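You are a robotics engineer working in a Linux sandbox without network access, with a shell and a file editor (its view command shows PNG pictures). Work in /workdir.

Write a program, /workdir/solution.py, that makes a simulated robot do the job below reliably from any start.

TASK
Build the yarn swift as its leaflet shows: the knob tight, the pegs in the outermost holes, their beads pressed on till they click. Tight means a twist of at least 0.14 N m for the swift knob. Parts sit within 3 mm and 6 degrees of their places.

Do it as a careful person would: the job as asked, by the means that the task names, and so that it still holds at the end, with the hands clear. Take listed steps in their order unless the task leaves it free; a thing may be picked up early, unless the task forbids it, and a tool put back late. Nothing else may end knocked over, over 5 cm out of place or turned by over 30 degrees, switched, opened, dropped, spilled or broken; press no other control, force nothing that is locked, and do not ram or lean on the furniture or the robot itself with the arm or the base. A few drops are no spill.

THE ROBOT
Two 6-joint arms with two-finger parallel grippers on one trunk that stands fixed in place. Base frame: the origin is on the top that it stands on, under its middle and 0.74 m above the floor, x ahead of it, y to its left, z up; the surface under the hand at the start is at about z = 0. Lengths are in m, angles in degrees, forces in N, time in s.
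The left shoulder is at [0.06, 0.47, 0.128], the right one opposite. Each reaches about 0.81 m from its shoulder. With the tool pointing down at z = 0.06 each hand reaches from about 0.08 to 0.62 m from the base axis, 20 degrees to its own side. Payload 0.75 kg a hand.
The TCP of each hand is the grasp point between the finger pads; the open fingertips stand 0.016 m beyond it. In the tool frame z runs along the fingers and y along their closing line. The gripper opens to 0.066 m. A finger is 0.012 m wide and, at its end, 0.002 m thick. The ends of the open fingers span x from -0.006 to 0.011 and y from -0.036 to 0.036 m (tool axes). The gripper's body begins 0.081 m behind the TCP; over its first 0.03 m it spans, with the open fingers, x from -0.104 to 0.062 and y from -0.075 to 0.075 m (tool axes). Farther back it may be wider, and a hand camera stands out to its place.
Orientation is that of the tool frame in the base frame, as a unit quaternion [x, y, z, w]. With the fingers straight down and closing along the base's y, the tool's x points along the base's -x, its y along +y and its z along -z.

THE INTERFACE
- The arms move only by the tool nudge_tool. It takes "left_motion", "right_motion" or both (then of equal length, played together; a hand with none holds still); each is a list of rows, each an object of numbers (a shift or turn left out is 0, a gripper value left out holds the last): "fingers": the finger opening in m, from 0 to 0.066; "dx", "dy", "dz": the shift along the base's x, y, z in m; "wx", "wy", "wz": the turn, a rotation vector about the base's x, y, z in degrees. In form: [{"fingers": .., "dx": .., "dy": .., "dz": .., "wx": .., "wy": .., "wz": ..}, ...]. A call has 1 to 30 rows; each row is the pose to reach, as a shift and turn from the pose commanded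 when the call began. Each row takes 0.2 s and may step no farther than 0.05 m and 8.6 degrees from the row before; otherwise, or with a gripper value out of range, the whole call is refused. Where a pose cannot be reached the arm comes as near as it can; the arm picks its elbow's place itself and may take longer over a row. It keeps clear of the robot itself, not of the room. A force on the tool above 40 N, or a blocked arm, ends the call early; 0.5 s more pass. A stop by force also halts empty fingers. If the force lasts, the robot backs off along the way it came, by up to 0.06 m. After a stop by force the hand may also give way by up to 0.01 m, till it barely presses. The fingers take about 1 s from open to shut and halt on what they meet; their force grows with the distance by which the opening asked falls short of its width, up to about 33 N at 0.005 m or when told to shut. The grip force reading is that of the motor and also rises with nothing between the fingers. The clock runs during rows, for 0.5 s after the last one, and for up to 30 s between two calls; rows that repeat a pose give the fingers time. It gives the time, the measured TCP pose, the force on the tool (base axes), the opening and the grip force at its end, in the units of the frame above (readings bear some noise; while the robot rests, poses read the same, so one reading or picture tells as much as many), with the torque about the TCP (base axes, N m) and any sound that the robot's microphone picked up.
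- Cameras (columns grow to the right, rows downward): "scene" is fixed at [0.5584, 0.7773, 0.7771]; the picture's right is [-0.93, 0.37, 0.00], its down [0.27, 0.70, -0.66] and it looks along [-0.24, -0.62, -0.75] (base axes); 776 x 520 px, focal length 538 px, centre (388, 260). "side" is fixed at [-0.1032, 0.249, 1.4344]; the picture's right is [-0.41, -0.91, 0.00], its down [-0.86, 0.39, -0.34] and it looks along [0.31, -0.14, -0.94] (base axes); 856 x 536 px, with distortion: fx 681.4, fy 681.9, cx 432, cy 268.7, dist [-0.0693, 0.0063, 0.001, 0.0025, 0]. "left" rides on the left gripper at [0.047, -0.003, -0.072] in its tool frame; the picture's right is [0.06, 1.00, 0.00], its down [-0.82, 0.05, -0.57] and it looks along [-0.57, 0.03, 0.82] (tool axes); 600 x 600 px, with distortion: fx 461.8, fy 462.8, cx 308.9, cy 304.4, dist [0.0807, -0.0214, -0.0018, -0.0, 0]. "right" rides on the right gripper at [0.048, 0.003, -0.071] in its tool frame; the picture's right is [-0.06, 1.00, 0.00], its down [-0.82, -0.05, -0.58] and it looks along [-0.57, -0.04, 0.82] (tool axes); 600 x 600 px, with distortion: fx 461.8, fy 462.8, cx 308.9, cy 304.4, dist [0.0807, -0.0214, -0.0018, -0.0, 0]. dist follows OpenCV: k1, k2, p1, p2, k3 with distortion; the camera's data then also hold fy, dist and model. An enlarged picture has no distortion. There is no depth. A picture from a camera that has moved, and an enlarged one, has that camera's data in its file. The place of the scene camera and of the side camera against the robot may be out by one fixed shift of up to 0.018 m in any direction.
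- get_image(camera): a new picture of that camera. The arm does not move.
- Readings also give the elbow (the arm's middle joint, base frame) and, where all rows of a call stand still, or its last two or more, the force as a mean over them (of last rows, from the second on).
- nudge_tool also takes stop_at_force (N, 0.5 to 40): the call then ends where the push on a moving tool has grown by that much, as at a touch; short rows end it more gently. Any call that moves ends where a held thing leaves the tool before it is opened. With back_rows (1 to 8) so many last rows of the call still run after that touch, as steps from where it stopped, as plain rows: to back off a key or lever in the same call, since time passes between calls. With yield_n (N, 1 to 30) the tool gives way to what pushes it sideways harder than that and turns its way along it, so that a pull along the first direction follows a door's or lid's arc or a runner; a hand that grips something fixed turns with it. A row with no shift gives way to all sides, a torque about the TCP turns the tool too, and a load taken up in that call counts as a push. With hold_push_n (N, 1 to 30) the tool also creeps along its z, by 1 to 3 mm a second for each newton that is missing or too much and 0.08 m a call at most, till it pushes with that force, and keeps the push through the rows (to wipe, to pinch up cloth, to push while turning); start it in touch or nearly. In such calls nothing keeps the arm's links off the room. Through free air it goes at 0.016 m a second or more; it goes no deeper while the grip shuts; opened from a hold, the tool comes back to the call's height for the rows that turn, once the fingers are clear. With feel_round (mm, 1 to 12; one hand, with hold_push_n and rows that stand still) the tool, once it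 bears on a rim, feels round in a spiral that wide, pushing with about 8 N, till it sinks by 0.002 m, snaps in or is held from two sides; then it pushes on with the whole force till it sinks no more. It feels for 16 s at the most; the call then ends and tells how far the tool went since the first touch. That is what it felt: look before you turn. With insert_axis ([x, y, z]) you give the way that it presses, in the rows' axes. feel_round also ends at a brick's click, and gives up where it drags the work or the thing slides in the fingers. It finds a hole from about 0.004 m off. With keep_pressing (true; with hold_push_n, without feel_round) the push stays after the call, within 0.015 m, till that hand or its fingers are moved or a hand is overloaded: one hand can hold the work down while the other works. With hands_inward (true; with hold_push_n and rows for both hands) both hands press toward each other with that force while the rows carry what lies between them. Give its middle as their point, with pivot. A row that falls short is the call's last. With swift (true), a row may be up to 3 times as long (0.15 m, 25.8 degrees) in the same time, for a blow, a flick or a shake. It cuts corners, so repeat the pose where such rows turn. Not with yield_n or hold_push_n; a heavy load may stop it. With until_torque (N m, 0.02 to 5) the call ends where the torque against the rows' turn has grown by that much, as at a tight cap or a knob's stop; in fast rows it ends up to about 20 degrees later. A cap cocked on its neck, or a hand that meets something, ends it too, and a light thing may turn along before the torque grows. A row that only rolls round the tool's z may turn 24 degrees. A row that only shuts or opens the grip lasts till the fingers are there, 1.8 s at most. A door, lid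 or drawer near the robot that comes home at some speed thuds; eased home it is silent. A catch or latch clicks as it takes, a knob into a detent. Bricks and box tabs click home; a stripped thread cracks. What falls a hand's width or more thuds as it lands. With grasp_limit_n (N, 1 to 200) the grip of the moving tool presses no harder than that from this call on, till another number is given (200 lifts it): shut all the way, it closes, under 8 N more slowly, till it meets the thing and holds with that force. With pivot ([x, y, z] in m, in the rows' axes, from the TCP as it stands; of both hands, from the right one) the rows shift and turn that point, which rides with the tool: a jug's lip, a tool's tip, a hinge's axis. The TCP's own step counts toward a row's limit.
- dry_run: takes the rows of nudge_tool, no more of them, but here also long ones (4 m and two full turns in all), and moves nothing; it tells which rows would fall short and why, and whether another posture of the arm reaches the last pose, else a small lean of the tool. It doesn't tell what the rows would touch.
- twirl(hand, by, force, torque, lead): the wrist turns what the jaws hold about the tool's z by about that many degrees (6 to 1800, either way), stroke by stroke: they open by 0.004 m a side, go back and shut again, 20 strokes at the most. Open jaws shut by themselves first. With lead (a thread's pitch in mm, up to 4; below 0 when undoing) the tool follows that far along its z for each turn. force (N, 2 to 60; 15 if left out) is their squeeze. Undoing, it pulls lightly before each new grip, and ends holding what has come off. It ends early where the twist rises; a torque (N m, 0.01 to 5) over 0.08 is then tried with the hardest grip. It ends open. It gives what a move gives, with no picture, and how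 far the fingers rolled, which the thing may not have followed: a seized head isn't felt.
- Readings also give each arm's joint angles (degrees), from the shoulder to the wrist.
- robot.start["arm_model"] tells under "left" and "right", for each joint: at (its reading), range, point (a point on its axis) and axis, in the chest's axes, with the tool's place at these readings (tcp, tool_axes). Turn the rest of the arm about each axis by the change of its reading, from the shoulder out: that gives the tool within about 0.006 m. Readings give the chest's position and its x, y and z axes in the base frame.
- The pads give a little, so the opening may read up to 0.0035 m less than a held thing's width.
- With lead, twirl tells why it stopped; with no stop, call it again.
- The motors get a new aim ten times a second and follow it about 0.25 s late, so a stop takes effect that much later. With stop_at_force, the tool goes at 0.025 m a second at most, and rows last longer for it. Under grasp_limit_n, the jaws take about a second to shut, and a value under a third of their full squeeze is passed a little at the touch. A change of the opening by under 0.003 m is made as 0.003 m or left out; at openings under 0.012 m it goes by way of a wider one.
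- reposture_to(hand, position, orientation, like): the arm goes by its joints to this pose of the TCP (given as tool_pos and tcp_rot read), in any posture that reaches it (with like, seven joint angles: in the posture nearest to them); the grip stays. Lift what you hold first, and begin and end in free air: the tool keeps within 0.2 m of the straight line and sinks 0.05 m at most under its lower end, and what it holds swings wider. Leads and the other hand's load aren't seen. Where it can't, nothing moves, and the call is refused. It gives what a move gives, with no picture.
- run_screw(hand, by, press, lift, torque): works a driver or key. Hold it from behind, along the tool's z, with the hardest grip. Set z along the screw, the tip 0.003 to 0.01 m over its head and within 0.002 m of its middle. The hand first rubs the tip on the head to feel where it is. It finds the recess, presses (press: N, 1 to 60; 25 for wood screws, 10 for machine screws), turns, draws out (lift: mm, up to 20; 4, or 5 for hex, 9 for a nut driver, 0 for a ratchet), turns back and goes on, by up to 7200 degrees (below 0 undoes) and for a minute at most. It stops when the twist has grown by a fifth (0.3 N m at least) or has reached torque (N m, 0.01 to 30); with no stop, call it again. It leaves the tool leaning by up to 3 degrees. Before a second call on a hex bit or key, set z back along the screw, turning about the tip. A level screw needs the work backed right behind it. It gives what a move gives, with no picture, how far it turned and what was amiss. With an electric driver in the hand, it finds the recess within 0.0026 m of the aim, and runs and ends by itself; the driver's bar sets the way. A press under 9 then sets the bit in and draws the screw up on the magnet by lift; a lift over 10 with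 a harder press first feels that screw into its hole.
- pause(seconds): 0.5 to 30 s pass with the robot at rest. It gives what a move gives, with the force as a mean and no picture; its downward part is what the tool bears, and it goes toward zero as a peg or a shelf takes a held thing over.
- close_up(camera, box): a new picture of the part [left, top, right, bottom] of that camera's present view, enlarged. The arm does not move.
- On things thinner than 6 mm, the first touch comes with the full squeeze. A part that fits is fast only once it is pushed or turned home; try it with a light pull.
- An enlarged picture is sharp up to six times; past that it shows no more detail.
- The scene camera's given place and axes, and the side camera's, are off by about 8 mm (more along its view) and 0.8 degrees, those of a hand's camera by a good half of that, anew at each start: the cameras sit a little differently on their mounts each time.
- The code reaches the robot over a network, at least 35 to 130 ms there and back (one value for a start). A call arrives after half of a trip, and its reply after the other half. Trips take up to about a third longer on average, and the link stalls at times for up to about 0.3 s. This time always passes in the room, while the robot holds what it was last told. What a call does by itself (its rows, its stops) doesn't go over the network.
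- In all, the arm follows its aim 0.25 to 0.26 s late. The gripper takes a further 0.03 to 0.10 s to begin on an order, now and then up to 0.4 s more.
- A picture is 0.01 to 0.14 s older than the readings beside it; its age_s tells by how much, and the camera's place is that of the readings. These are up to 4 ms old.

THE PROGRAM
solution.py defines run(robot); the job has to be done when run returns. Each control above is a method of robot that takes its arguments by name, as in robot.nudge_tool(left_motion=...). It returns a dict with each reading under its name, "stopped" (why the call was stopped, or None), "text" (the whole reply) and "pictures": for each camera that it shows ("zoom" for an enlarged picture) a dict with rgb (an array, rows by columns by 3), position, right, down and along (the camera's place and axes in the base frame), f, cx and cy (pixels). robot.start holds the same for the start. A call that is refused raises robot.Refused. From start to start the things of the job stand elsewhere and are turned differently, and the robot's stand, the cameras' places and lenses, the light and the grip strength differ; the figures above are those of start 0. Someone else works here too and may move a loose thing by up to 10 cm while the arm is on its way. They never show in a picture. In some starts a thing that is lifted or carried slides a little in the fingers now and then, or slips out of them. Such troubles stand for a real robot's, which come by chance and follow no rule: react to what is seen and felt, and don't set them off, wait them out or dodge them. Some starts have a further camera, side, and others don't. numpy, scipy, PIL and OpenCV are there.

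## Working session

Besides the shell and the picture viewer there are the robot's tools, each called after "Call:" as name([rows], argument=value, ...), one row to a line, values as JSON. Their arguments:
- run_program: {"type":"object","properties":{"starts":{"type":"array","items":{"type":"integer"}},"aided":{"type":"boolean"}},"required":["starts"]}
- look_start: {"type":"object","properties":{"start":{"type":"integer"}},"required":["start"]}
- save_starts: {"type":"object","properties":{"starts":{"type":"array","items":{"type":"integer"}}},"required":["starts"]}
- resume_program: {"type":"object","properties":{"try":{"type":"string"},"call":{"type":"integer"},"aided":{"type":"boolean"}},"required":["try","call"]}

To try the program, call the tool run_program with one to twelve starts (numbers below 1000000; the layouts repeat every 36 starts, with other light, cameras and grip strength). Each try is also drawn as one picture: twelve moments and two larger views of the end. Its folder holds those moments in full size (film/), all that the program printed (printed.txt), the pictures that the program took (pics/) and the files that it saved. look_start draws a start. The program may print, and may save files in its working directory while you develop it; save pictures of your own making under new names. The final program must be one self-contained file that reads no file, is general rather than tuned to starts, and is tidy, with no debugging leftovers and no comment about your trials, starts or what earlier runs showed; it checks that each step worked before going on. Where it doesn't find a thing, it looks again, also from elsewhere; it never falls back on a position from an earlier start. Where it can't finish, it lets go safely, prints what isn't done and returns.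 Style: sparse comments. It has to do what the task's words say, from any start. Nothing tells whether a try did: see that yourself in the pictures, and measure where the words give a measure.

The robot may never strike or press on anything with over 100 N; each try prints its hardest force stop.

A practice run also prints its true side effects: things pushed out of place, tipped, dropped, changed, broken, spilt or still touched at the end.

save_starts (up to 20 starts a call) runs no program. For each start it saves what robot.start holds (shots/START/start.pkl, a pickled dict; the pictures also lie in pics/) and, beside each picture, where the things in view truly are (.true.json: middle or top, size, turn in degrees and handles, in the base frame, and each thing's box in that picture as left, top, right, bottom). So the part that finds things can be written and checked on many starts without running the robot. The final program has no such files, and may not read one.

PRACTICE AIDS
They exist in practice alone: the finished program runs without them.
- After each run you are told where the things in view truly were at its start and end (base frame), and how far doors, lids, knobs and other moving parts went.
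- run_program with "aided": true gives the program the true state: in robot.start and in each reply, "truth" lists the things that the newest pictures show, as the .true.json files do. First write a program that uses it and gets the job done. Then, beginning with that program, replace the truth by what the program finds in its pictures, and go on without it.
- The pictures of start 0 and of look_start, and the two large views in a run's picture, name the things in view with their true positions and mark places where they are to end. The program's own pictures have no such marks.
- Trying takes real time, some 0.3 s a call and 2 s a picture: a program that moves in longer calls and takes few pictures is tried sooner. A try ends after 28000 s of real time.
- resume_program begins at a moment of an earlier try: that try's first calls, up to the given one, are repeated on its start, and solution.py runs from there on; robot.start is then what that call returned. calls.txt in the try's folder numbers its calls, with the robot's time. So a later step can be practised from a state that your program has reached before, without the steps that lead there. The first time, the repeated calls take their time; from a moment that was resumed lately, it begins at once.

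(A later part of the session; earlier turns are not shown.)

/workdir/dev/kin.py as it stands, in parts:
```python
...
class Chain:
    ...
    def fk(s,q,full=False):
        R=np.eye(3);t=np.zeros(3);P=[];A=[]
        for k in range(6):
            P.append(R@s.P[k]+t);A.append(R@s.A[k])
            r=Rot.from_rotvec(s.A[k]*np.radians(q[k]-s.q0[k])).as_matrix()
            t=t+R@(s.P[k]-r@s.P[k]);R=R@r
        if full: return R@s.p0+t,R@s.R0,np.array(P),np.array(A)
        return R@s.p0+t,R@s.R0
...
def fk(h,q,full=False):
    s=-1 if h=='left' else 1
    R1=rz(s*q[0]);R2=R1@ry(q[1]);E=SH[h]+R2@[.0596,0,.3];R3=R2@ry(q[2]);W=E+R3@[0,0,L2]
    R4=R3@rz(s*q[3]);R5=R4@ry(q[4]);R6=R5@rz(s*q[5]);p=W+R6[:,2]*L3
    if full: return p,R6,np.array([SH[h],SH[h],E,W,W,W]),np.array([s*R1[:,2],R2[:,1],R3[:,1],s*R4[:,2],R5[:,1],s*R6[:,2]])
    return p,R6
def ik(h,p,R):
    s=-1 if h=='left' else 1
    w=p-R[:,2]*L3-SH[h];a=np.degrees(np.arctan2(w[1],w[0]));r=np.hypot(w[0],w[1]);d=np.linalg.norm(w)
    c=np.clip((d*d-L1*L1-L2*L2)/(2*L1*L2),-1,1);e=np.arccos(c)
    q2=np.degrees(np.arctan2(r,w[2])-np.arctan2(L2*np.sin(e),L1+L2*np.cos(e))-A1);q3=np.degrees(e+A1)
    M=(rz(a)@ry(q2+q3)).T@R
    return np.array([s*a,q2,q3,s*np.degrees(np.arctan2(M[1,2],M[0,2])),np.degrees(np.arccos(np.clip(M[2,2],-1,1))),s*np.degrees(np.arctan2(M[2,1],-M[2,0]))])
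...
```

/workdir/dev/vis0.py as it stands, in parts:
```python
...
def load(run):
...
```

Call:
run_program(starts=[1])

```text
start 1: the program ran to its end; ended at 397 s after 156 calls; force stops 0; side effects: none; picture: runs/006_start1/film.png
truly, at the start (base frame, m): swift foot middle [0.252, 0.006, 0.059], turned 89.0 degrees; turned column middle [0.406, -0.078, 0.025], turned -20.0 degrees; bearing ring middle [0.288, -0.284, 0.005], turned 8.0 degrees; brass collar middle [0.253, -0.229, 0.005], turned 179.0 degrees; teal swift arm middle [0.296, 0.134, 0.008], turned 180.0 degrees; orange swift arm middle [0.153, 0.296, 0.008], turned -20.0 degrees; swift peg middle [0.412, -0.211, 0.054], turned -90.0 degrees; swift peg middle [0.412, -0.261, 0.054], turned -90.0 degrees; swift peg middle [0.412, -0.311, 0.054], turned -90.0 degrees; swift peg middle [0.412, -0.361, 0.054], turned -90.0 degrees; swift knob middle [0.257, -0.133, 0.01], turned -53.0 degrees; peg bead middle [0.267, -0.345, 0.012], turned -6.0 degrees; peg bead middle [0.58, -0.272, 0.012], turned -42.0 degrees; peg bead middle [0.148, -0.345, 0.012], turned 131.0 degrees; peg bead middle [0.314, -0.221, 0.012], turned -97.0 degrees; black two-by-two sloped brick middle [0.348, 0.491, 0.012], turned 89.0 degrees
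truly, at the end (base frame, m): swift foot middle [0.252, 0.006, 0.059], turned 89.0 degrees; turned column middle [0.406, -0.078, 0.025], turned -20.0 degrees; bearing ring middle [0.288, -0.284, 0.005], turned 8.0 degrees; brass collar middle [0.253, -0.229, 0.005], turned 179.0 degrees; teal swift arm middle [0.296, 0.134, 0.008], turned 180.0 degrees; orange swift arm middle [0.153, 0.296, 0.008], turned -20.0 degrees; swift peg middle [0.412, -0.211, 0.054], turned -90.0 degrees; swift peg middle [0.412, -0.261, 0.054], turned -90.0 degrees; swift peg middle [0.412, -0.311, 0.054], turned -90.0 degrees; swift peg middle [0.412, -0.361, 0.054], turned -90.0 degrees; swift knob middle [0.257, -0.133, 0.01], turned -53.0 degrees; peg bead middle [0.267, -0.345, 0.012], turned -6.0 degrees; peg bead middle [0.58, -0.272, 0.012], turned -42.0 degrees; peg bead middle [0.148, -0.345, 0.012], turned 131.0 degrees; peg bead middle [0.314, -0.221, 0.012], turned -97.0 degrees; black two-by-two sloped brick middle [0.348, 0.491, 0.012], turned 89.0 degrees
 0. ]
diag12 e [ 0.44  0.23  0.28 -0.06  0.15  0.39] dp [-3.1  0.4 -2.9] then [ 0.  -0.1 -0.2]
diag12 e [ 0.39  0.28  0.26  0.02 -0.01  0.55] dp [-2.6  0.9 -3.1]
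diag12 e [0.34 0.33 0.11 0.12 0.35 0.41] dp [-3.   0.5 -2.7]
diag12 e [ 0.24  0.39  0.16  0.01 -0.06  0.31] dp [-1.4  0.8 -3.3]
diag12 e [0.38 0.35 0.18 0.11 0.1  0.39] dp [-2.7  1.1 -3.1]
up4 e [ 0.13  1.15  1.29  0.34 -0.23  0.1 ] dp [ -4.6  -2.3 -13.7] then [0.2 0.  0.4]
up4 e [ 0.2   1.41  1.21  0.37 -0.43  0.16] dp [ -4.3  -1.  -14.9] then [ 0.5 -0.1  0.6]
up4 e [ 0.29  1.29  1.13  0.07 -0.19  0.05] dp [ -4.3  -1.7 -13.8]
up4 e [ 0.26  1.49  0.85 -0.03 -0.07  0.13] dp [ -3.2  -1.4 -13.6]
up4 e [ 0.41  1.3   0.94  0.26 -0.02  0.26] dp [ -5.1  -0.5 -12.9]
up4 e [ 0.28  1.18  1.25  0.41 -0.17  0.19] dp [ -5.5  -1.6 -13.6]
d10 e [ 0.1   0.67  0.62 -0.01  0.05  0.19] dp [-2.4 -1.8 -7.3] then [0.2 0.2 0.2]
d10 e [ 0.14  0.68  0.42  0.01  0.06 -0.03] dp [-1.8 -0.7 -6.4] then [ 0.  -0.1 -0.1]
d10 e [-0.06  0.7   0.71 -0.15  0.04 -0.16] dp [-1.4 -2.9 -8. ]
d10 e [ 0.08  0.56  0.69 -0.03 -0.04  0.07] dp [-2.2 -1.9 -7.1]
d10 e [ 0.14  1.    0.56 -0.09 -0.18 -0.04] dp [-1.4 -0.7 -9.3]
d10 e [-0.14  0.91  0.54  0.02 -0.16 -0.11] dp [-0.4 -1.7 -8.4]
d20 e [-0.01  0.81  0.72  0.   -0.16 -0.05] dp [-1.5 -1.8 -8.7] then [0.1 0.  0.1]
d20 e [ 0.01  0.79  1.   -0.06 -0.15  0.09] dp [ -2.5  -3.  -10.1] then [0.  0.1 0.3]
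d20 e [ 0.03  0.79  0.62 -0.09 -0.01 -0.09] dp [-1.6 -1.9 -8.1]
d20 e [-0.02  0.68  0.39  0.05 -0.02 -0.03] dp [-1.  -1.  -6.2]
d20 e [ 0.02  0.98  0.57 -0.05 -0.05 -0.08] dp [-1.4 -1.6 -8.9]
d20 e [-0.11  0.81  0.46 -0.06  0.02  0.1 ] dp [-0.6 -2.  -7.3]
d20s e [ 0.11  0.82  0.78 -0.05 -0.07 -0.08] dp [-2.4 -1.9 -9.2] then [0.1 0.1 0.1]
d20s e [-0.07  0.63  0.65 -0.11 -0.18  0.01] dp [-0.8 -2.1 -7.2] then [0.  0.1 0.1]
d20s e [-0.08  0.69  0.84 -0.02 -0.05 -0.2 ] dp [-1.9 -3.  -8.6]
d20s e [ 0.07  0.62  0.43  0.03 -0.04 -0.04] dp [-1.5 -0.9 -6.1]
d20s e [ 0.04  0.63  0.59 -0.1  -0.11  0.21] dp [-1.4 -1.7 -7. ]
d20s e [-0.03  0.98  0.32 -0.02  0.09 -0.11] dp [-0.8 -1.3 -7.7]
d28 e [-0.04  0.95  0.31 -0.07 -0.11 -0.21] dp [ 0.1 -0.7 -7.6] then [-0.1  0.  -0.1]
d28 e [-0.06  0.66  0.6   0.04  0.05 -0.21] dp [-1.6 -2.2 -7.3] then [ 0.  -0.1  0. ]
d28 e [-0.03  0.8   0.41 -0.11  0.1   0.01] dp [-0.9 -1.8 -7.1]
d28 e [ 0.11  0.9   0.55 -0.12 -0.11  0.  ] dp [-1.4 -1.2 -8.4]
d28 e [ 0.07  0.58  0.52  0.02 -0.   -0.09] dp [-1.8 -1.3 -6.3]
d28 e [-0.01  0.69  0.61  0.14 -0.3  -0.12] dp [-1.4 -0.9 -7.5]
```

```bash
cd /workdir; d=$(ls -d runs/*|tail -1); echo $d; cat $d/printed.txt | cut -c1-130 | head -62
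```

```text
runs/006_start1
.8]
left_wrist_torque: [0.1, -0.03, 0.11]
left_finger_gap: 0.066
left_gripper_force: 0.1
left_joint angles: [67.5, 29.3, 0.0, 62.7, 0.1, 89.6, 0.2]
left_elbow: [0.1359, 0.2859, 0.3611]
right_tool_pos: [0.2821, -0.3097, 0.3393]
right_tcp_rot: [-0.001, 1.0, -0.005, -0.005]
right_wrist_force: [3.3, 2.0, 3.2]
right_wrist_torque: [-0.05, 0.14, 0.05]
right_finger_gap: 0.066
right_gripper_force: 0.0
right_joint angles: [35.9, -12.0, 0.0, 81.5, -0.1, 111.4, 35.7]
right_elbow: [0.0571, -0.473, 0.4341]
chest position: [-0.0, 0.0002, 0.1282]
chest axes: [[1.0, 0.0, 0.0], [0.0, 1.0, 0.0], [0.0, 0.0, 1.0]]
abs e [-0.07  0.25  1.37  0.04 -0.13  0.33] dp [-1.2  4.2 -9.3] then [ 0.1 -0.2  0.1]
diag4 e [ 0.24  0.11  0.86  0.3  -0.49  0.18] dp [-3.4  0.  -5.5] then [-0.1  0.2 -0.7]
diag4 e [ 0.41  0.36  0.48  0.29 -0.43  0.17] dp [-4.2 -1.7 -5.6] then [ 0.2 -0.1 -0.6]
diag4 e [ 0.33  0.65 -0.4   0.18  0.56  0.43] dp [-3.3 -1.2 -3.6]
diag4 e [ 0.41  0.49 -0.08  0.09  0.19  0.4 ] dp [-3.6 -1.4 -3.8]
diag4 e [0.38 0.41 0.15 0.11 0.18 0.47] dp [-3.8 -0.5 -4.4]
diag4 e [0.37 0.18 0.41 0.21 0.07 0.31] dp [-4.2 -0.  -3.7]
diag12 e [ 0.31  0.24  0.63  0.19 -0.37  0.22] dp [-3.5 -0.5 -5.4] then [-0.3  0.9 -1. ]
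diag12 e [ 0.07  0.22  0.53  0.31 -0.33 -0.04] dp [-1.8 -0.1 -4.7] then [ 0.2  0.1 -0.5]
diag12 e [0.3  0.55 0.26 0.03 0.15 0.05] dp [-3.   0.1 -6.1]
diag12 e [ 0.21  0.6  -0.    0.18  0.1   0.26] dp [-2.3 -0.9 -5.1]
diag12 e [ 0.45  0.71 -0.13 -0.05  0.34  0.25] dp [-3.6 -1.1 -5.5]
diag12 e [ 0.32  0.77 -0.08  0.06  0.43  0.03] dp [-3.1 -0.3 -6.3]
up4 e [ 0.26  1.92  1.1   0.12 -0.15  0.01] dp [ -3.6   1.6 -22.3] then [0.  0.4 0.5]
up4 e [0.5  2.25 0.33 0.1  0.61 0.66] dp [ -5.3   0.6 -21.1] then [ 1.  -0.4  1.5]
up4 e [ 0.23  1.79  1.39  0.08 -0.39  0.27] dp [ -3.3   2.1 -22.7]
up4 e [ 0.2   2.04  1.15  0.32 -0.22  0.14] dp [ -3.7   1.5 -23.6]
up4 e [ 0.36  1.92  1.1   0.17 -0.01  0.22] dp [ -4.6   1.6 -22.3]
up4 e [ 0.33  1.82  1.31 -0.01 -0.23  0.36] dp [ -3.8   2.  -22.5]
d10 e [-0.04  1.42  0.84 -0.08  0.07  0.2 ] dp [ -0.5   2.7 -16.7] then [ 0.  -0.1  0.2]
d10 e [-0.05  1.63  0.11  0.04  0.2  -0.1 ] dp [  0.1   0.5 -14.6] then [0.  0.1 0. ]
d10 e [-0.02  1.38  0.18  0.03  0.   -0.13] dp [ -0.    0.1 -12.9]
d10 e [-0.11  1.32  0.31 -0.01  0.15 -0.22] dp [  0.5   1.4 -13.1]
d10 e [-0.07  0.82  0.99 -0.02 -0.26  0.  ] dp [ -0.3   2.5 -12.2]
d10 e [ 0.08  1.42  0.72  0.14 -0.37  0.04] dp [ -1.4   0.3 -16. ]
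d20 e [ 0.15  1.36  0.52 -0.04  0.24  0.25] dp [ -1.8   1.4 -14.6] then [ 0.  -0.1  0.2]
d20 e [-0.1   1.17  0.76 -0.03 -0.09 -0.13] dp [  0.1   2.1 -14.1] then [0.1 0.  0.2]
d20 e [ 0.04  0.81  1.38  0.1  -0.47  0.03] dp [ -1.8   2.4 -14.2]
d20 e [0.08 1.01 0.48 0.14 0.1  0.03] dp [ -1.7   1.1 -11.1]
d20 e [ 0.16  1.22  1.07 -0.01  0.02  0.08] dp [ -2.6   2.9 -15.9]
d20 e [ 0.12  1.13  0.41 -0.06  0.2   0.03] dp [ -1.4   1.1 -12.1]
d20s e [-0.11  1.08  0.43  0.11 -0.09 -0.  ] dp [  0.3   0.9 -11.6] then [ 0.  -0.1  0.1]
d20s e [-0.02  0.87  0.92  0.08  0.01 -0.11] dp [ -1.3   2.8 -12.3] then [ 0.1 -0.2  0.3]
d20s e [ 0.    1.68  0.23 -0.08  0.   -0.02] dp [  0.2   0.2 -15.9]
d20s e [0.11 1.11 0.13 0.03 0.13 0.29] dp [ -1.2  -0.  -10.4]
d20s e [-0.06  0.87  1.17  0.08 -0.32 -0.04] dp [ -0.8   2.6 -13.6]
d20s e [ 0.03  1.27  0.87  0.13  0.12 -0.07] dp [ -1.9   2.7 -15.5]
d28 e [0.   1.36 0.78 0.1  0.06 0.1 ] dp [ -1.2   2.  -15.8] then [ 0.  -0.1  0.3]
d28 e [ 0.07  0.95  0.37 -0.07 -0.04  0.01] dp [ -0.6   0.6 -10.1] then [ 0.   0.2 -0.2]
d28 e [-0.06  1.34  0.91  0.09  0.09 -0.06] dp [ -0.9   2.7 -16.3]
d28 e [ 0.    1.3   0.45  0.01  0.11 -0.05] dp [ -0.5   1.1 -13.8]
d28 e [ 0.13  1.02  0.37 -0.01  0.47 -0.11] dp [ -2.    1.9 -10.6]
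d28 e [-0.08  1.24  0.16 -0.02  0.18 -0.13] dp [  0.4   1.1 -11.5]

abs e [-0.22  0.35  0.16 -0.08  0.16  0.37] dp [ 0.5 -1.9 -3. ] then [-0.1  0.  -0.3]
diag4 e [ 0.43  0.44 -0.08 -0.04  0.22  0.6 ] dp [-2.   1.6 -2.4] then [ 0.1 -0.2 -0.4]
```

```bash
cd /workdir; cat > dev/a2.py <<'E'
import sys;sys.path.insert(0,'/workdir/dev')
from kin import *
import pickle
np.set_printoptions(precision=2,suppress=True,linewidth=200)
LOG=pickle.load(open('/workdir/runs/006_start1/log.pkl','rb'))
h='left';k=0
for name,kw,d,tag in LOG[1:]:
    if name=='reposture_to':
        if kw['hand']!=h: break
        pc=np.array(kw['position']);Rc=Rot.from_quat(kw['orientation']).as_matrix()
    if name=='nudge_tool':
        r=kw[h+'_motion'][-1];pc=pc+[r['dx'],r['dy'],r['dz']];Rc=Rot.from_rotvec([r['wx'],r['wy'],r['wz']],degrees=True).as_matrix()@Rc
        if len(kw[h+'_motion'])==2: continue
    p=np.array(d[h+'_tool_pos']);R=Rot.from_quat(d[h+'_tcp_rot']).as_matrix()
    q=np.array(d[h+'_joint angles'])[[0,1,3,4,5,6]];qc=ik(h,pc,Rc);k+=1
    if k%3!=2: print(name[:3],'q-qc',q-qc,'pos-fk(q)',(p-fk(h,q)[0])*1000,'fk(q)-pc',(fk(h,q)[0]-pc)*1000, d[h+'_wrist_force'])
V=pickle.load(open('/workdir/runs/005_start1/poses.pkl','rb'))
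W=[v for v in V if v['cam']=='left']
tp=lambda v:(np.array(v['last'][h+'_tool_pos']),Rot.from_quat(v['last'][h+'_tcp_rot']).as_matrix())
Rm=Rot.from_matrix([tp(v)[1].T@v['R0'] for v in W]).mean().as_matrix();pm=np.mean([tp(v)[1].T@(v['p0']-tp(v)[0]) for v in W[:26]],0)
for v in W[20:40]:
    R=v['R0']@Rm.T;p=v['p0']-R@pm;q=np.array(v['last'][h+'_joint angles'])[[0,1,3,4,5,6]]
    print(v['tag'],'cam-pos',(p-tp(v)[0])*1000,'cam-fk',(p-fk(h,q)[0])*1000,'ikcam-q',ik(h,p,R)-q)
E
python3 dev/a2.py
```

```text
rep q-qc [-0.06  0.27  1.43  0.1  -0.1   0.2 ] pos-fk(q) [0.35 0.03 0.34] fk(q)-pc [-1.65  4.37 -9.74] [-6.0, 13.0, -2.8]
pau q-qc [-0.06  0.27  1.33  0.1  -0.1   0.2 ] pos-fk(q) [ 0.41 -0.03  0.02] fk(q)-pc [-1.51  4.03 -9.22] [-4.6, 11.8, -3.4]
nud q-qc [ 0.32  0.19  0.73  0.28 -0.42  0.15] pos-fk(q) [ 0.55  0.47 -0.  ] fk(q)-pc [-3.92 -0.45 -5.46] [-0.3, -2.0, 3.9]
nud q-qc [ 0.45  0.53  0.33  0.29 -0.3   0.09] pos-fk(q) [0.26 0.27 0.71] fk(q)-pc [-4.5  -1.96 -6.33] [0.2, -1.8, 4.7]
pau q-qc [ 0.35  0.53  0.33  0.29 -0.3   0.09] pos-fk(q) [-0.35 -0.15  0.11] fk(q)-pc [-3.69 -1.63 -6.33] [-1.0, -1.8, 3.4]
nud q-qc [ 0.38  0.61 -0.25  0.1   0.3   0.35] pos-fk(q) [-0.31  0.15  0.16] fk(q)-pc [-3.32 -1.51 -4.  ] [0.3, -1.9, 3.4]
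nud q-qc [0.41 0.35 0.24 0.14 0.07 0.37] pos-fk(q) [ 0.27  0.13 -0.03] fk(q)-pc [-4.07 -0.67 -4.34] [0.7, -2.6, 3.6]
nud q-qc [ 0.34  0.29  0.61  0.18 -0.41  0.17] pos-fk(q) [0.08 0.28 0.34] fk(q)-pc [-3.54 -0.79 -5.7 ] [-0.9, 2.3, 1.7]
pau q-qc [ 0.24  0.39  0.61  0.18 -0.01  0.17] pos-fk(q) [-0.51 -0.4   0.19] fk(q)-pc [-3.25  0.79 -6.55] [-3.9, 5.7, 0.3]
pau q-qc [ 0.04  0.35  0.39  0.35 -0.22 -0.09] pos-fk(q) [ 0.01  0.19 -0.1 ] fk(q)-pc [-1.62 -0.17 -5.08] [0.3, -1.6, 3.3]
nud q-qc [ 0.37  0.57  0.28 -0.02  0.2   0.1 ] pos-fk(q) [ 0.48 -0.05  0.27] fk(q)-pc [-3.47  0.13 -6.37] [-3.6, 4.7, 0.6]
nud q-qc [ 0.41  0.64 -0.03 -0.03  0.25  0.24] pos-fk(q) [-0.26 -0.21 -0.05] fk(q)-pc [-3.35 -0.9  -5.4 ] [-1.9, 1.8, 1.7]
nud q-qc [ 0.31  0.77 -0.07  0.03  0.39 -0.  ] pos-fk(q) [-0.22  0.03  0.04] fk(q)-pc [-2.84 -0.31 -6.32] [-4.7, 9.0, -1.4]
pau q-qc [ 0.29  1.86  1.16  0.1  -0.2  -0.04] pos-fk(q) [0.17 0.43 0.29] fk(q)-pc [ -3.74   1.59 -22.06] [-0.3, -1.2, -4.7]
nud q-qc [0.44 2.27 0.4  0.09 0.56 0.56] pos-fk(q) [-0.53 -0.3   0.51] fk(q)-pc [ -4.82   0.94 -21.65] [0.6, -1.3, -4.2]
nud q-qc [ 0.23  1.87  1.34  0.11 -0.28  0.15] pos-fk(q) [ 0.22 -0.1   0.43] fk(q)-pc [ -3.49   2.15 -23.15] [-0.6, -2.2, -4.6]
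nud q-qc [ 0.19  2.03  1.19  0.41 -0.24  0.05] pos-fk(q) [ 0.24 -0.02  0.17] fk(q)-pc [ -3.92   1.54 -23.76] [-0.2, -0.6, -5.5]
nud q-qc [ 0.27  1.93  1.1  -0.01 -0.09  0.31] pos-fk(q) [-0.61  0.13 -0.14] fk(q)-pc [ -3.24   1.87 -22.37] [0.7, -3.2, -3.7]
nud q-qc [-0.06  1.51  0.76 -0.04  0.13  0.12] pos-fk(q) [-0.03  0.1   0.4 ] fk(q)-pc [ -0.43   2.64 -17.07] [-0.5, 0.0, -1.7]
nud q-qc [-0.03  1.57  0.16  0.01  0.16 -0.17] pos-fk(q) [ 0.07 -0.05 -0.2 ] fk(q)-pc [  0.07   0.55 -14.37] [4.5, -11.5, 2.7]
pau q-qc [-0.03  1.57  0.16  0.01  0.16 -0.17] pos-fk(q) [ 0.07  0.05 -0.2 ] fk(q)-pc [  0.07   0.55 -14.37] [4.6, -11.2, 3.2]
nud q-qc [-0.09  1.37  0.36  0.01  0.12 -0.31] pos-fk(q) [0.27 0.07 0.65] fk(q)-pc [  0.24   1.29 -13.76] [3.1, -5.5, 0.6]
nud q-qc [-0.1   0.94  0.83 -0.02 -0.06 -0.16] pos-fk(q) [-0.19 -0.16  0.23] fk(q)-pc [ -0.09   2.65 -12.39] [-3.7, 8.8, -2.7]
nud q-qc [0.11 1.31 0.59 0.04 0.22 0.17] pos-fk(q) [ 0.08 -0.2  -0.02] fk(q)-pc [ -1.89   1.57 -14.55] [-2.6, 3.6, -3.0]
pau q-qc [0.11 1.31 0.49 0.04 0.22 0.17] pos-fk(q) [-0.05  0.03 -0.34] fk(q)-pc [ -1.76   1.24 -14.04] [-1.8, 2.9, -1.8]
pau q-qc [-0.14  1.24  0.67  0.    0.01 -0.21] pos-fk(q) [-0.17 -0.1   0.32] fk(q)-pc [  0.41   2.17 -14.21] [-0.5, -1.2, -1.1]
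nud q-qc [ 0.02  0.81  1.3   0.16 -0.4   0.02] pos-fk(q) [-0.    0.03 -0.34] fk(q)-pc [ -1.77   2.35 -13.84] [-3.5, 8.3, -3.2]
nud q-qc [ 0.18  1.3   1.   -0.02  0.14  0.05] pos-fk(q) [ 0.23 -0.07  0.37] fk(q)-pc [ -2.8    2.93 -16.28] [-3.2, 6.5, -5.4]
nud q-qc [ 0.1   1.13  0.52 -0.01  0.18  0.1 ] pos-fk(q) [ 0.08 -0.31  0.54] fk(q)-pc [ -1.46   1.43 -12.62] [-1.6, 2.4, -1.2]
pau q-qc [-0.08  1.19  0.28  0.08  0.08  0.09] pos-fk(q) [ 0.19 -0.02  0.22] fk(q)-pc [  0.08   0.78 -11.76] [-1.8, 3.0, -0.8]
nud q-qc [ 0.03  0.91  0.79 -0.01  0.08 -0.18] pos-fk(q) [ 0.03  0.29 -0.3 ] fk(q)-pc [ -1.33   2.52 -12.03] [-5.2, 10.1, -3.7]
nud q-qc [ 0.01  1.69  0.14 -0.06  0.12 -0.07] pos-fk(q) [ 0.15 -0.01 -0.42] fk(q)-pc [  0.05   0.21 -15.47] [3.2, -7.2, -0.3]
nud q-qc [ 0.13  1.23 -0.01  0.05  0.24  0.21] pos-fk(q) [0.14 0.24 0.39] fk(q)-pc [ -1.31  -0.25 -10.76] [-0.2, 1.3, 0.2]
nud q-qc [ 0.09  1.34  0.84  0.07  0.08 -0.13] pos-fk(q) [0.14 0.34 0.51] fk(q)-pc [ -2.06   2.36 -16.01] [-4.2, 7.9, -3.5]
nud q-qc [0.05 1.39 0.68 0.17 0.13 0.11] pos-fk(q) [ 0.54  0.37 -0.22] fk(q)-pc [ -1.76   1.64 -15.61] [-2.3, 5.5, -3.5]
nud q-qc [ 0.1   1.    0.23 -0.04  0.1  -0.04] pos-fk(q) [ 0.34  0.17 -0.28] fk(q)-pc [-0.96  0.39 -9.83] [2.6, -7.4, 4.1]
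pau q-qc [ 0.1   1.    0.33 -0.04  0.1  -0.04] pos-fk(q) [0.48 0.04 0.03] fk(q)-pc [ -1.1    0.73 -10.34] [2.7, -5.9, 2.9]
nud q-qc [-0.05  1.34  0.44 -0.01  0.14 -0.14] pos-fk(q) [-0.49 -0.3   0.34] fk(q)-pc [ -0.     1.37 -14.13] [1.4, -2.4, -1.6]
nud q-qc [ 0.12  0.91  0.59 -0.    0.3  -0.08] pos-fk(q) [ 0.03 -0.27  0.14] fk(q)-pc [ -2.     2.15 -10.77] [-5.0, 11.1, -3.5]
nud q-qc [ 0.56  0.91  0.62 -0.21  0.14  0.4 ] pos-fk(q) [-0.08  0.15  0.08] fk(q)-pc [-0.28 -1.58 -7.09] [-0.1, -0.7, -5.8]
cal cam-pos [-0.07 -0.46  0.16] cam-fk [-0.05 -0.16  0.1 ] ikcam-q [ 0.03  0.03 -0.07 -0.05  0.04  0.03]
cal cam-pos [ 0.22 -0.9  -0.21] cam-fk [ 0.24 -1.06 -0.25] ikcam-q [ 0.05  0.58 -1.01  0.01  0.41  0.14]
cal cam-pos [-0.02 -0.96  0.13] cam-fk [-0.06 -0.84  0.03] ikcam-q [ 0.08  0.24 -0.45  0.05  0.14  0.2 ]
cal cam-pos [-0.09 -0.74  0.14] cam-fk [-0.08 -0.82  0.09] ikcam-q [ 0.04  0.18 -0.29  0.    0.1   0.05]
cal cam-pos [-0.18 -0.8   0.19] cam-fk [ 0.08 -0.67 -0.01] ikcam-q [ 0.06  0.1  -0.13  0.    0.    0.09]
cal cam-pos [-0.27 -0.95  0.42] cam-fk [-0.09 -0.57  0.47] ikcam-q [ 0.03  0.08 -0.22 -0.    0.08  0.07]
step cam-pos [ 0.04 -0.56  0.2 ] cam-fk [ 0.29 -0.72  0.38] ikcam-q [ 0.    0.08 -0.2  -0.01 -0.01  0.06]
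step cam-pos [ 0.11 -0.63  0.21] cam-fk [ 0.37 -0.69  0.48] ikcam-q [-0.01  0.07 -0.21 -0.01 -0.    0.08]
step cam-pos [ 0.12 -0.55  0.39] cam-fk [ 0.37 -0.61  0.77] ikcam-q [-0.01  0.07 -0.26 -0.01  0.07  0.06]
step cam-pos [ 0.12 -0.67  0.4 ] cam-fk [ 0.39 -0.67  0.  ] ikcam-q [-0.    0.16 -0.27 -0.02  0.07  0.04]
step cam-pos [-0.25 -0.54  0.03] cam-fk [-0.4  -0.82 -0.27] ikcam-q [ 0.08  0.09 -0.1  -0.01 -0.06  0.03]
step cam-pos [-0.26 -0.53  0.02] cam-fk [-0.31 -0.71 -0.08] ikcam-q [ 0.07  0.09 -0.13 -0.01 -0.01  0.1 ]
step cam-pos [-0.24 -0.56  0.04] cam-fk [-0.19 -0.74  0.14] ikcam-q [ 0.06  0.08 -0.16 -0.01 -0.    0.1 ]
step cam-pos [-0.2  -0.66 -0.09] cam-fk [-0.32 -0.3  -0.31] ikcam-q [ 0.05  0.07 -0.05 -0.02  0.02  0.09]
step cam-pos [-0.07 -0.95  0.27] cam-fk [ 0.04 -1.1   0.57] ikcam-q [ 0.05  0.14 -0.35 -0.02  0.07  0.07]
step cam-pos [-0.07 -0.95  0.37] cam-fk [ 0.05 -1.    0.67] ikcam-q [ 0.05  0.12 -0.33 -0.02  0.07  0.07]
step cam-pos [-0.18 -0.91  0.25] cam-fk [-0.06 -0.87  0.57] ikcam-q [ 0.05  0.1  -0.27 -0.02  0.06  0.08]
step cam-pos [ 0.07 -0.22  0.02] cam-fk [ 0.17 -0.55  0.23] ikcam-q [ 0.02  0.1  -0.21 -0.03  0.06  0.06]
step cam-pos [ 0.07 -0.33  0.03] cam-fk [ 0.07 -0.57  0.34] ikcam-q [ 0.03  0.08 -0.21 -0.03  0.06  0.07]
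step cam-pos [-0.04 -0.55 -0.04] cam-fk [ 0.11 -0.09 -0.07] ikcam-q [ 0.01  0.02 -0.03 -0.04 -0.    0.13]
```

```bash
cd /workdir; cat > dev/a3.py <<'E'
import sys;sys.path.insert(0,'/workdir/dev')
from kin import *
import pickle
from scipy.optimize import least_squares
np.set_printoptions(precision=2,suppress=True,linewidth=200)
def pose(d,h): return np.array(d[h+'_tool_pos']),Rot.from_quat(d[h+'_tcp_rot']).as_matrix()
def tau(h,q,d):
    p,R,P,A=fk(h,q,True);F=np.array(d[h+'_wrist_force']);T=np.array(d[h+'_wrist_torque'])
    return np.r_[np.cross(A[:3],P[3]-P[:3])@F,A[3:]@T]
def lever(h,q):
    p,R,P,A=fk(h,q,True);c=P[3]+R[:,2]*.08
    return np.array([np.cross(c-P[j],[0,0,-1])@A[j] for j in range(6)])
for run in('006','005'):
  LOG=pickle.load(open(f'/workdir/runs/{run}_start1/log.pkl','rb'))
  for h in('left','right'):
    def series(x):
        pc,Rc=pose(LOG[0][2],h);q=ik(h,pc,Rc);pc,Rc=fk(h,q+x);on=run=='005';E=[];qp=q
        for name,kw,d,tag in LOG[1:]:
            if name=='reposture_to' and kw['hand']==h: pc=np.array(kw['position']);Rc=Rot.from_quat(kw['orientation']).as_matrix();on=True
            elif name=='nudge_tool' and h+'_motion' in kw:
                r=kw[h+'_motion'][-1];pc=pc+[r['dx'],r['dy'],r['dz']];Rc=Rot.from_rotvec([r['wx'],r['wy'],r['wz']],degrees=True).as_matrix()@Rc
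            else: continue
            q=ik(h,*pose(d,h));qc=ik(h,pc,Rc)
            if on: E.append([q-qc,tau(h,q,d),lever(h,q),qc-qp])
            qp=qc
        return np.array(E)
    def fit(x,show=False):
        E=series(x);r=[]
        for j in range(6):
            A=E[:,1:3,j];c=np.linalg.lstsq(A,E[:,0,j],rcond=None)[0];r.append(A@c-E[:,0,j])
            if show:
                k=np.polyfit(E[:,0,j]-c[1]*E[:,2,j],E[:,1,j],1)[0]
                big=abs(E[:,3,j])>3;s=np.sign(E[big,3,j]);e=(E[:,0,j]-c[1]*E[:,2,j])[big]
                print(run,h,j,'deg/Nm, deg/m',c,'1/k %.2f'%(1/k),'res %.2f'%r[-1].std(),'raw %.2f'%E[:,0,j].std(),'lag %.2f sd %.2f'%(np.mean(e*s),np.std(e*s)) if big.sum()>5 else '')
        return np.concatenate(r)
    x=least_squares(fit,np.zeros(6)).x if run=='005' else np.zeros(6)
    print('x0',x,tau(h,ik(h,*pose(LOG[0][2],h)),LOG[0][2]));fit(x,True)
E
python3 dev/a3.py
```

```text
x0 [0. 0. 0. 0. 0. 0.] [-0.1  -0.2  -0.23  0.01 -0.01  0.01]
006 left 0 deg/Nm, deg/m [0.37 0.  ] 1/k 1.29 res 0.18 raw 0.21 
006 left 1 deg/Nm, deg/m [0.38 2.11] 1/k 0.44 res 0.24 raw 0.67 
006 left 2 deg/Nm, deg/m [0.2  1.74] 1/k 0.92 res 0.41 raw 0.46 
006 left 3 deg/Nm, deg/m [ 0.95 18.89] 1/k 3.76 res 0.12 raw 0.15 
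006 left 4 deg/Nm, deg/m [-0.79  3.72] 1/k -12.29 res 0.30 raw 0.31 
006 left 5 deg/Nm, deg/m [ 2.13 -0.  ] 1/k 3.70 res 0.17 raw 0.27 
x0 [0. 0. 0. 0. 0. 0.] [-0.18 -0.01 -0.13  0.04  0.02 -0.  ]
006 right 0 deg/Nm, deg/m [0.52 0.  ] 1/k 0.95 res 0.16 raw 0.24 
006 right 1 deg/Nm, deg/m [0.34 1.8 ] 1/k 0.40 res 0.17 raw 0.43 
006 right 2 deg/Nm, deg/m [0.32 1.85] 1/k 0.49 res 0.23 raw 0.38 
006 right 3 deg/Nm, deg/m [ 0.93 19.14] 1/k 2.80 res 0.12 raw 0.16 
006 right 4 deg/Nm, deg/m [ 0.34 26.61] 1/k 7.04 res 0.17 raw 0.18 
006 right 5 deg/Nm, deg/m [1.98 0.  ] 1/k 3.50 res 0.17 raw 0.27 
x0 [-0.23 -0.38 -0.65 -0.09  0.09 -0.24] [-0.1  -0.2  -0.23  0.01 -0.01  0.01]
005 left 0 deg/Nm, deg/m [0.38 0.  ] 1/k 0.94 res 0.18 raw 0.23 lag -0.29 sd 0.18
005 left 1 deg/Nm, deg/m [0.34 2.55] 1/k 0.42 res 0.23 raw 0.53 lag -0.41 sd 0.40
005 left 2 deg/Nm, deg/m [0.4  0.92] 1/k 0.80 res 0.37 raw 0.52 lag -0.39 sd 0.58
005 left 3 deg/Nm, deg/m [ 3.73 -2.24] 1/k 4.26 res 0.14 raw 0.19 lag -0.23 sd 0.20
005 left 4 deg/Nm, deg/m [0.64 8.58] 1/k 7.02 res 0.24 raw 0.25 lag -0.15 sd 0.33
005 left 5 deg/Nm, deg/m [ 2.76 -0.  ] 1/k 3.83 res 0.15 raw 0.28 lag -0.32 sd 0.26
x0 [-0.03 -0.43 -0.37 -0.   -0.05 -0.  ] [-0.18 -0.01 -0.13  0.04  0.02 -0.  ]
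005 right 0 deg/Nm, deg/m [0.81 0.  ] 1/k 1.66 res 0.27 raw 0.38 lag -0.38 sd 0.13
005 right 1 deg/Nm, deg/m [0.3  1.68] 1/k 0.44 res 0.27 raw 0.46 lag -0.41 sd 0.33
005 right 2 deg/Nm, deg/m [0.43 1.74] 1/k 0.74 res 0.39 raw 0.60 lag -0.49 sd 0.41
005 right 3 deg/Nm, deg/m [1.54 8.  ] 1/k 3.00 res 0.12 raw 0.22 lag -0.14 sd 0.12
005 right 4 deg/Nm, deg/m [0.87 8.47] 1/k 5.88 res 0.25 raw 0.31 lag -0.09 sd 0.27
005 right 5 deg/Nm, deg/m [3.22 0.  ] 1/k 4.67 res 0.23 raw 0.40 lag -0.34 sd 0.21
```

```bash
cd /workdir; ls -la . dev runs; wc -l dev/*.py
```

```text
.:
total 44
drwxr-xr-x  8 agent agent 4096 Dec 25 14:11 .
drwxr-xr-x 22 root  root  4096 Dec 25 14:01 ..
drwxr-xr-x  2 agent agent 4096 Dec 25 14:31 dev
drwxr-xr-x  2 agent agent 4096 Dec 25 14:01 pics
drwxr-xr-x  6 agent agent 4096 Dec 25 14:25 runs
drwxr-xr-x 42 agent agent 4096 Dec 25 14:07 shots
-rw-r--r--  1 agent agent 6031 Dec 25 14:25 solution.py
drwxr-xr-x  3 agent agent 4096 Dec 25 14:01 start0
drwxr-xr-x  2 agent agent 4096 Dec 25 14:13 view

dev:
total 80
drwxr-xr-x 2 agent agent  4096 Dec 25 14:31 .
drwxr-xr-x 8 agent agent  4096 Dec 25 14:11 ..
-rw-r--r-- 1 agent agent   892 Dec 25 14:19 a1.py
-rw-r--r-- 1 agent agent  1416 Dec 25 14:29 a2.py
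-rw-r--r-- 1 agent agent  2059 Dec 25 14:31 a3.py
-rw-r--r-- 1 agent agent  3211 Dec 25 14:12 base0.py
-rw-r--r-- 1 agent agent   445 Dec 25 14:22 c1.py
-rw-r--r-- 1 agent agent  2293 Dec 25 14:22 c2.py
-rw-r--r-- 1 agent agent   552 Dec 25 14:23 c3.py
-rw-r--r-- 1 agent agent  2200 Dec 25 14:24 c4.py
-rw-r--r-- 1 agent agent  1399 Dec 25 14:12 e1.py
-rw-r--r-- 1 agent agent  1608 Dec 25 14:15 e2.py
-rw-r--r-- 1 agent agent  1764 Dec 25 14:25 e3.py
-rw-r--r-- 1 agent agent  2790 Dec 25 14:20 g1.py
-rw-r--r-- 1 agent agent  2120 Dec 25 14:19 kin.py
-rw-r--r-- 1 agent agent  1273 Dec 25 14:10 layouts.py
-rw-r--r-- 1 agent agent   792 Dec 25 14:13 mos.py
-rw-r--r-- 1 agent agent 10215 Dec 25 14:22 vis0.py

runs:
total 24
drwxr-xr-x 6 agent agent 4096 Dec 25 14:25 .
drwxr-xr-x 8 agent agent 4096 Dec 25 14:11 ..
drwxr-xr-x 4 agent agent 4096 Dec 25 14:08 003_start1
drwxr-xr-x 4 agent agent 4096 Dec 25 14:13 004_start1
drwxr-xr-x 4 agent agent 4096 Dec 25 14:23 005_start1
drwxr-xr-x 4 agent agent 4096 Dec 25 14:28 006_start1
   16 dev/a1.py
   23 dev/a2.py
   37 dev/a3.py
   59 dev/base0.py
   10 dev/c1.py
   40 dev/c2.py
   11 dev/c3.py
   38 dev/c4.py
   27 dev/e1.py
   30 dev/e2.py
   32 dev/e3.py
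   42 dev/g1.py
   39 dev/kin.py
   18 dev/layouts.py
   15 dev/mos.py
  167 dev/vis0.py
  604 total
```

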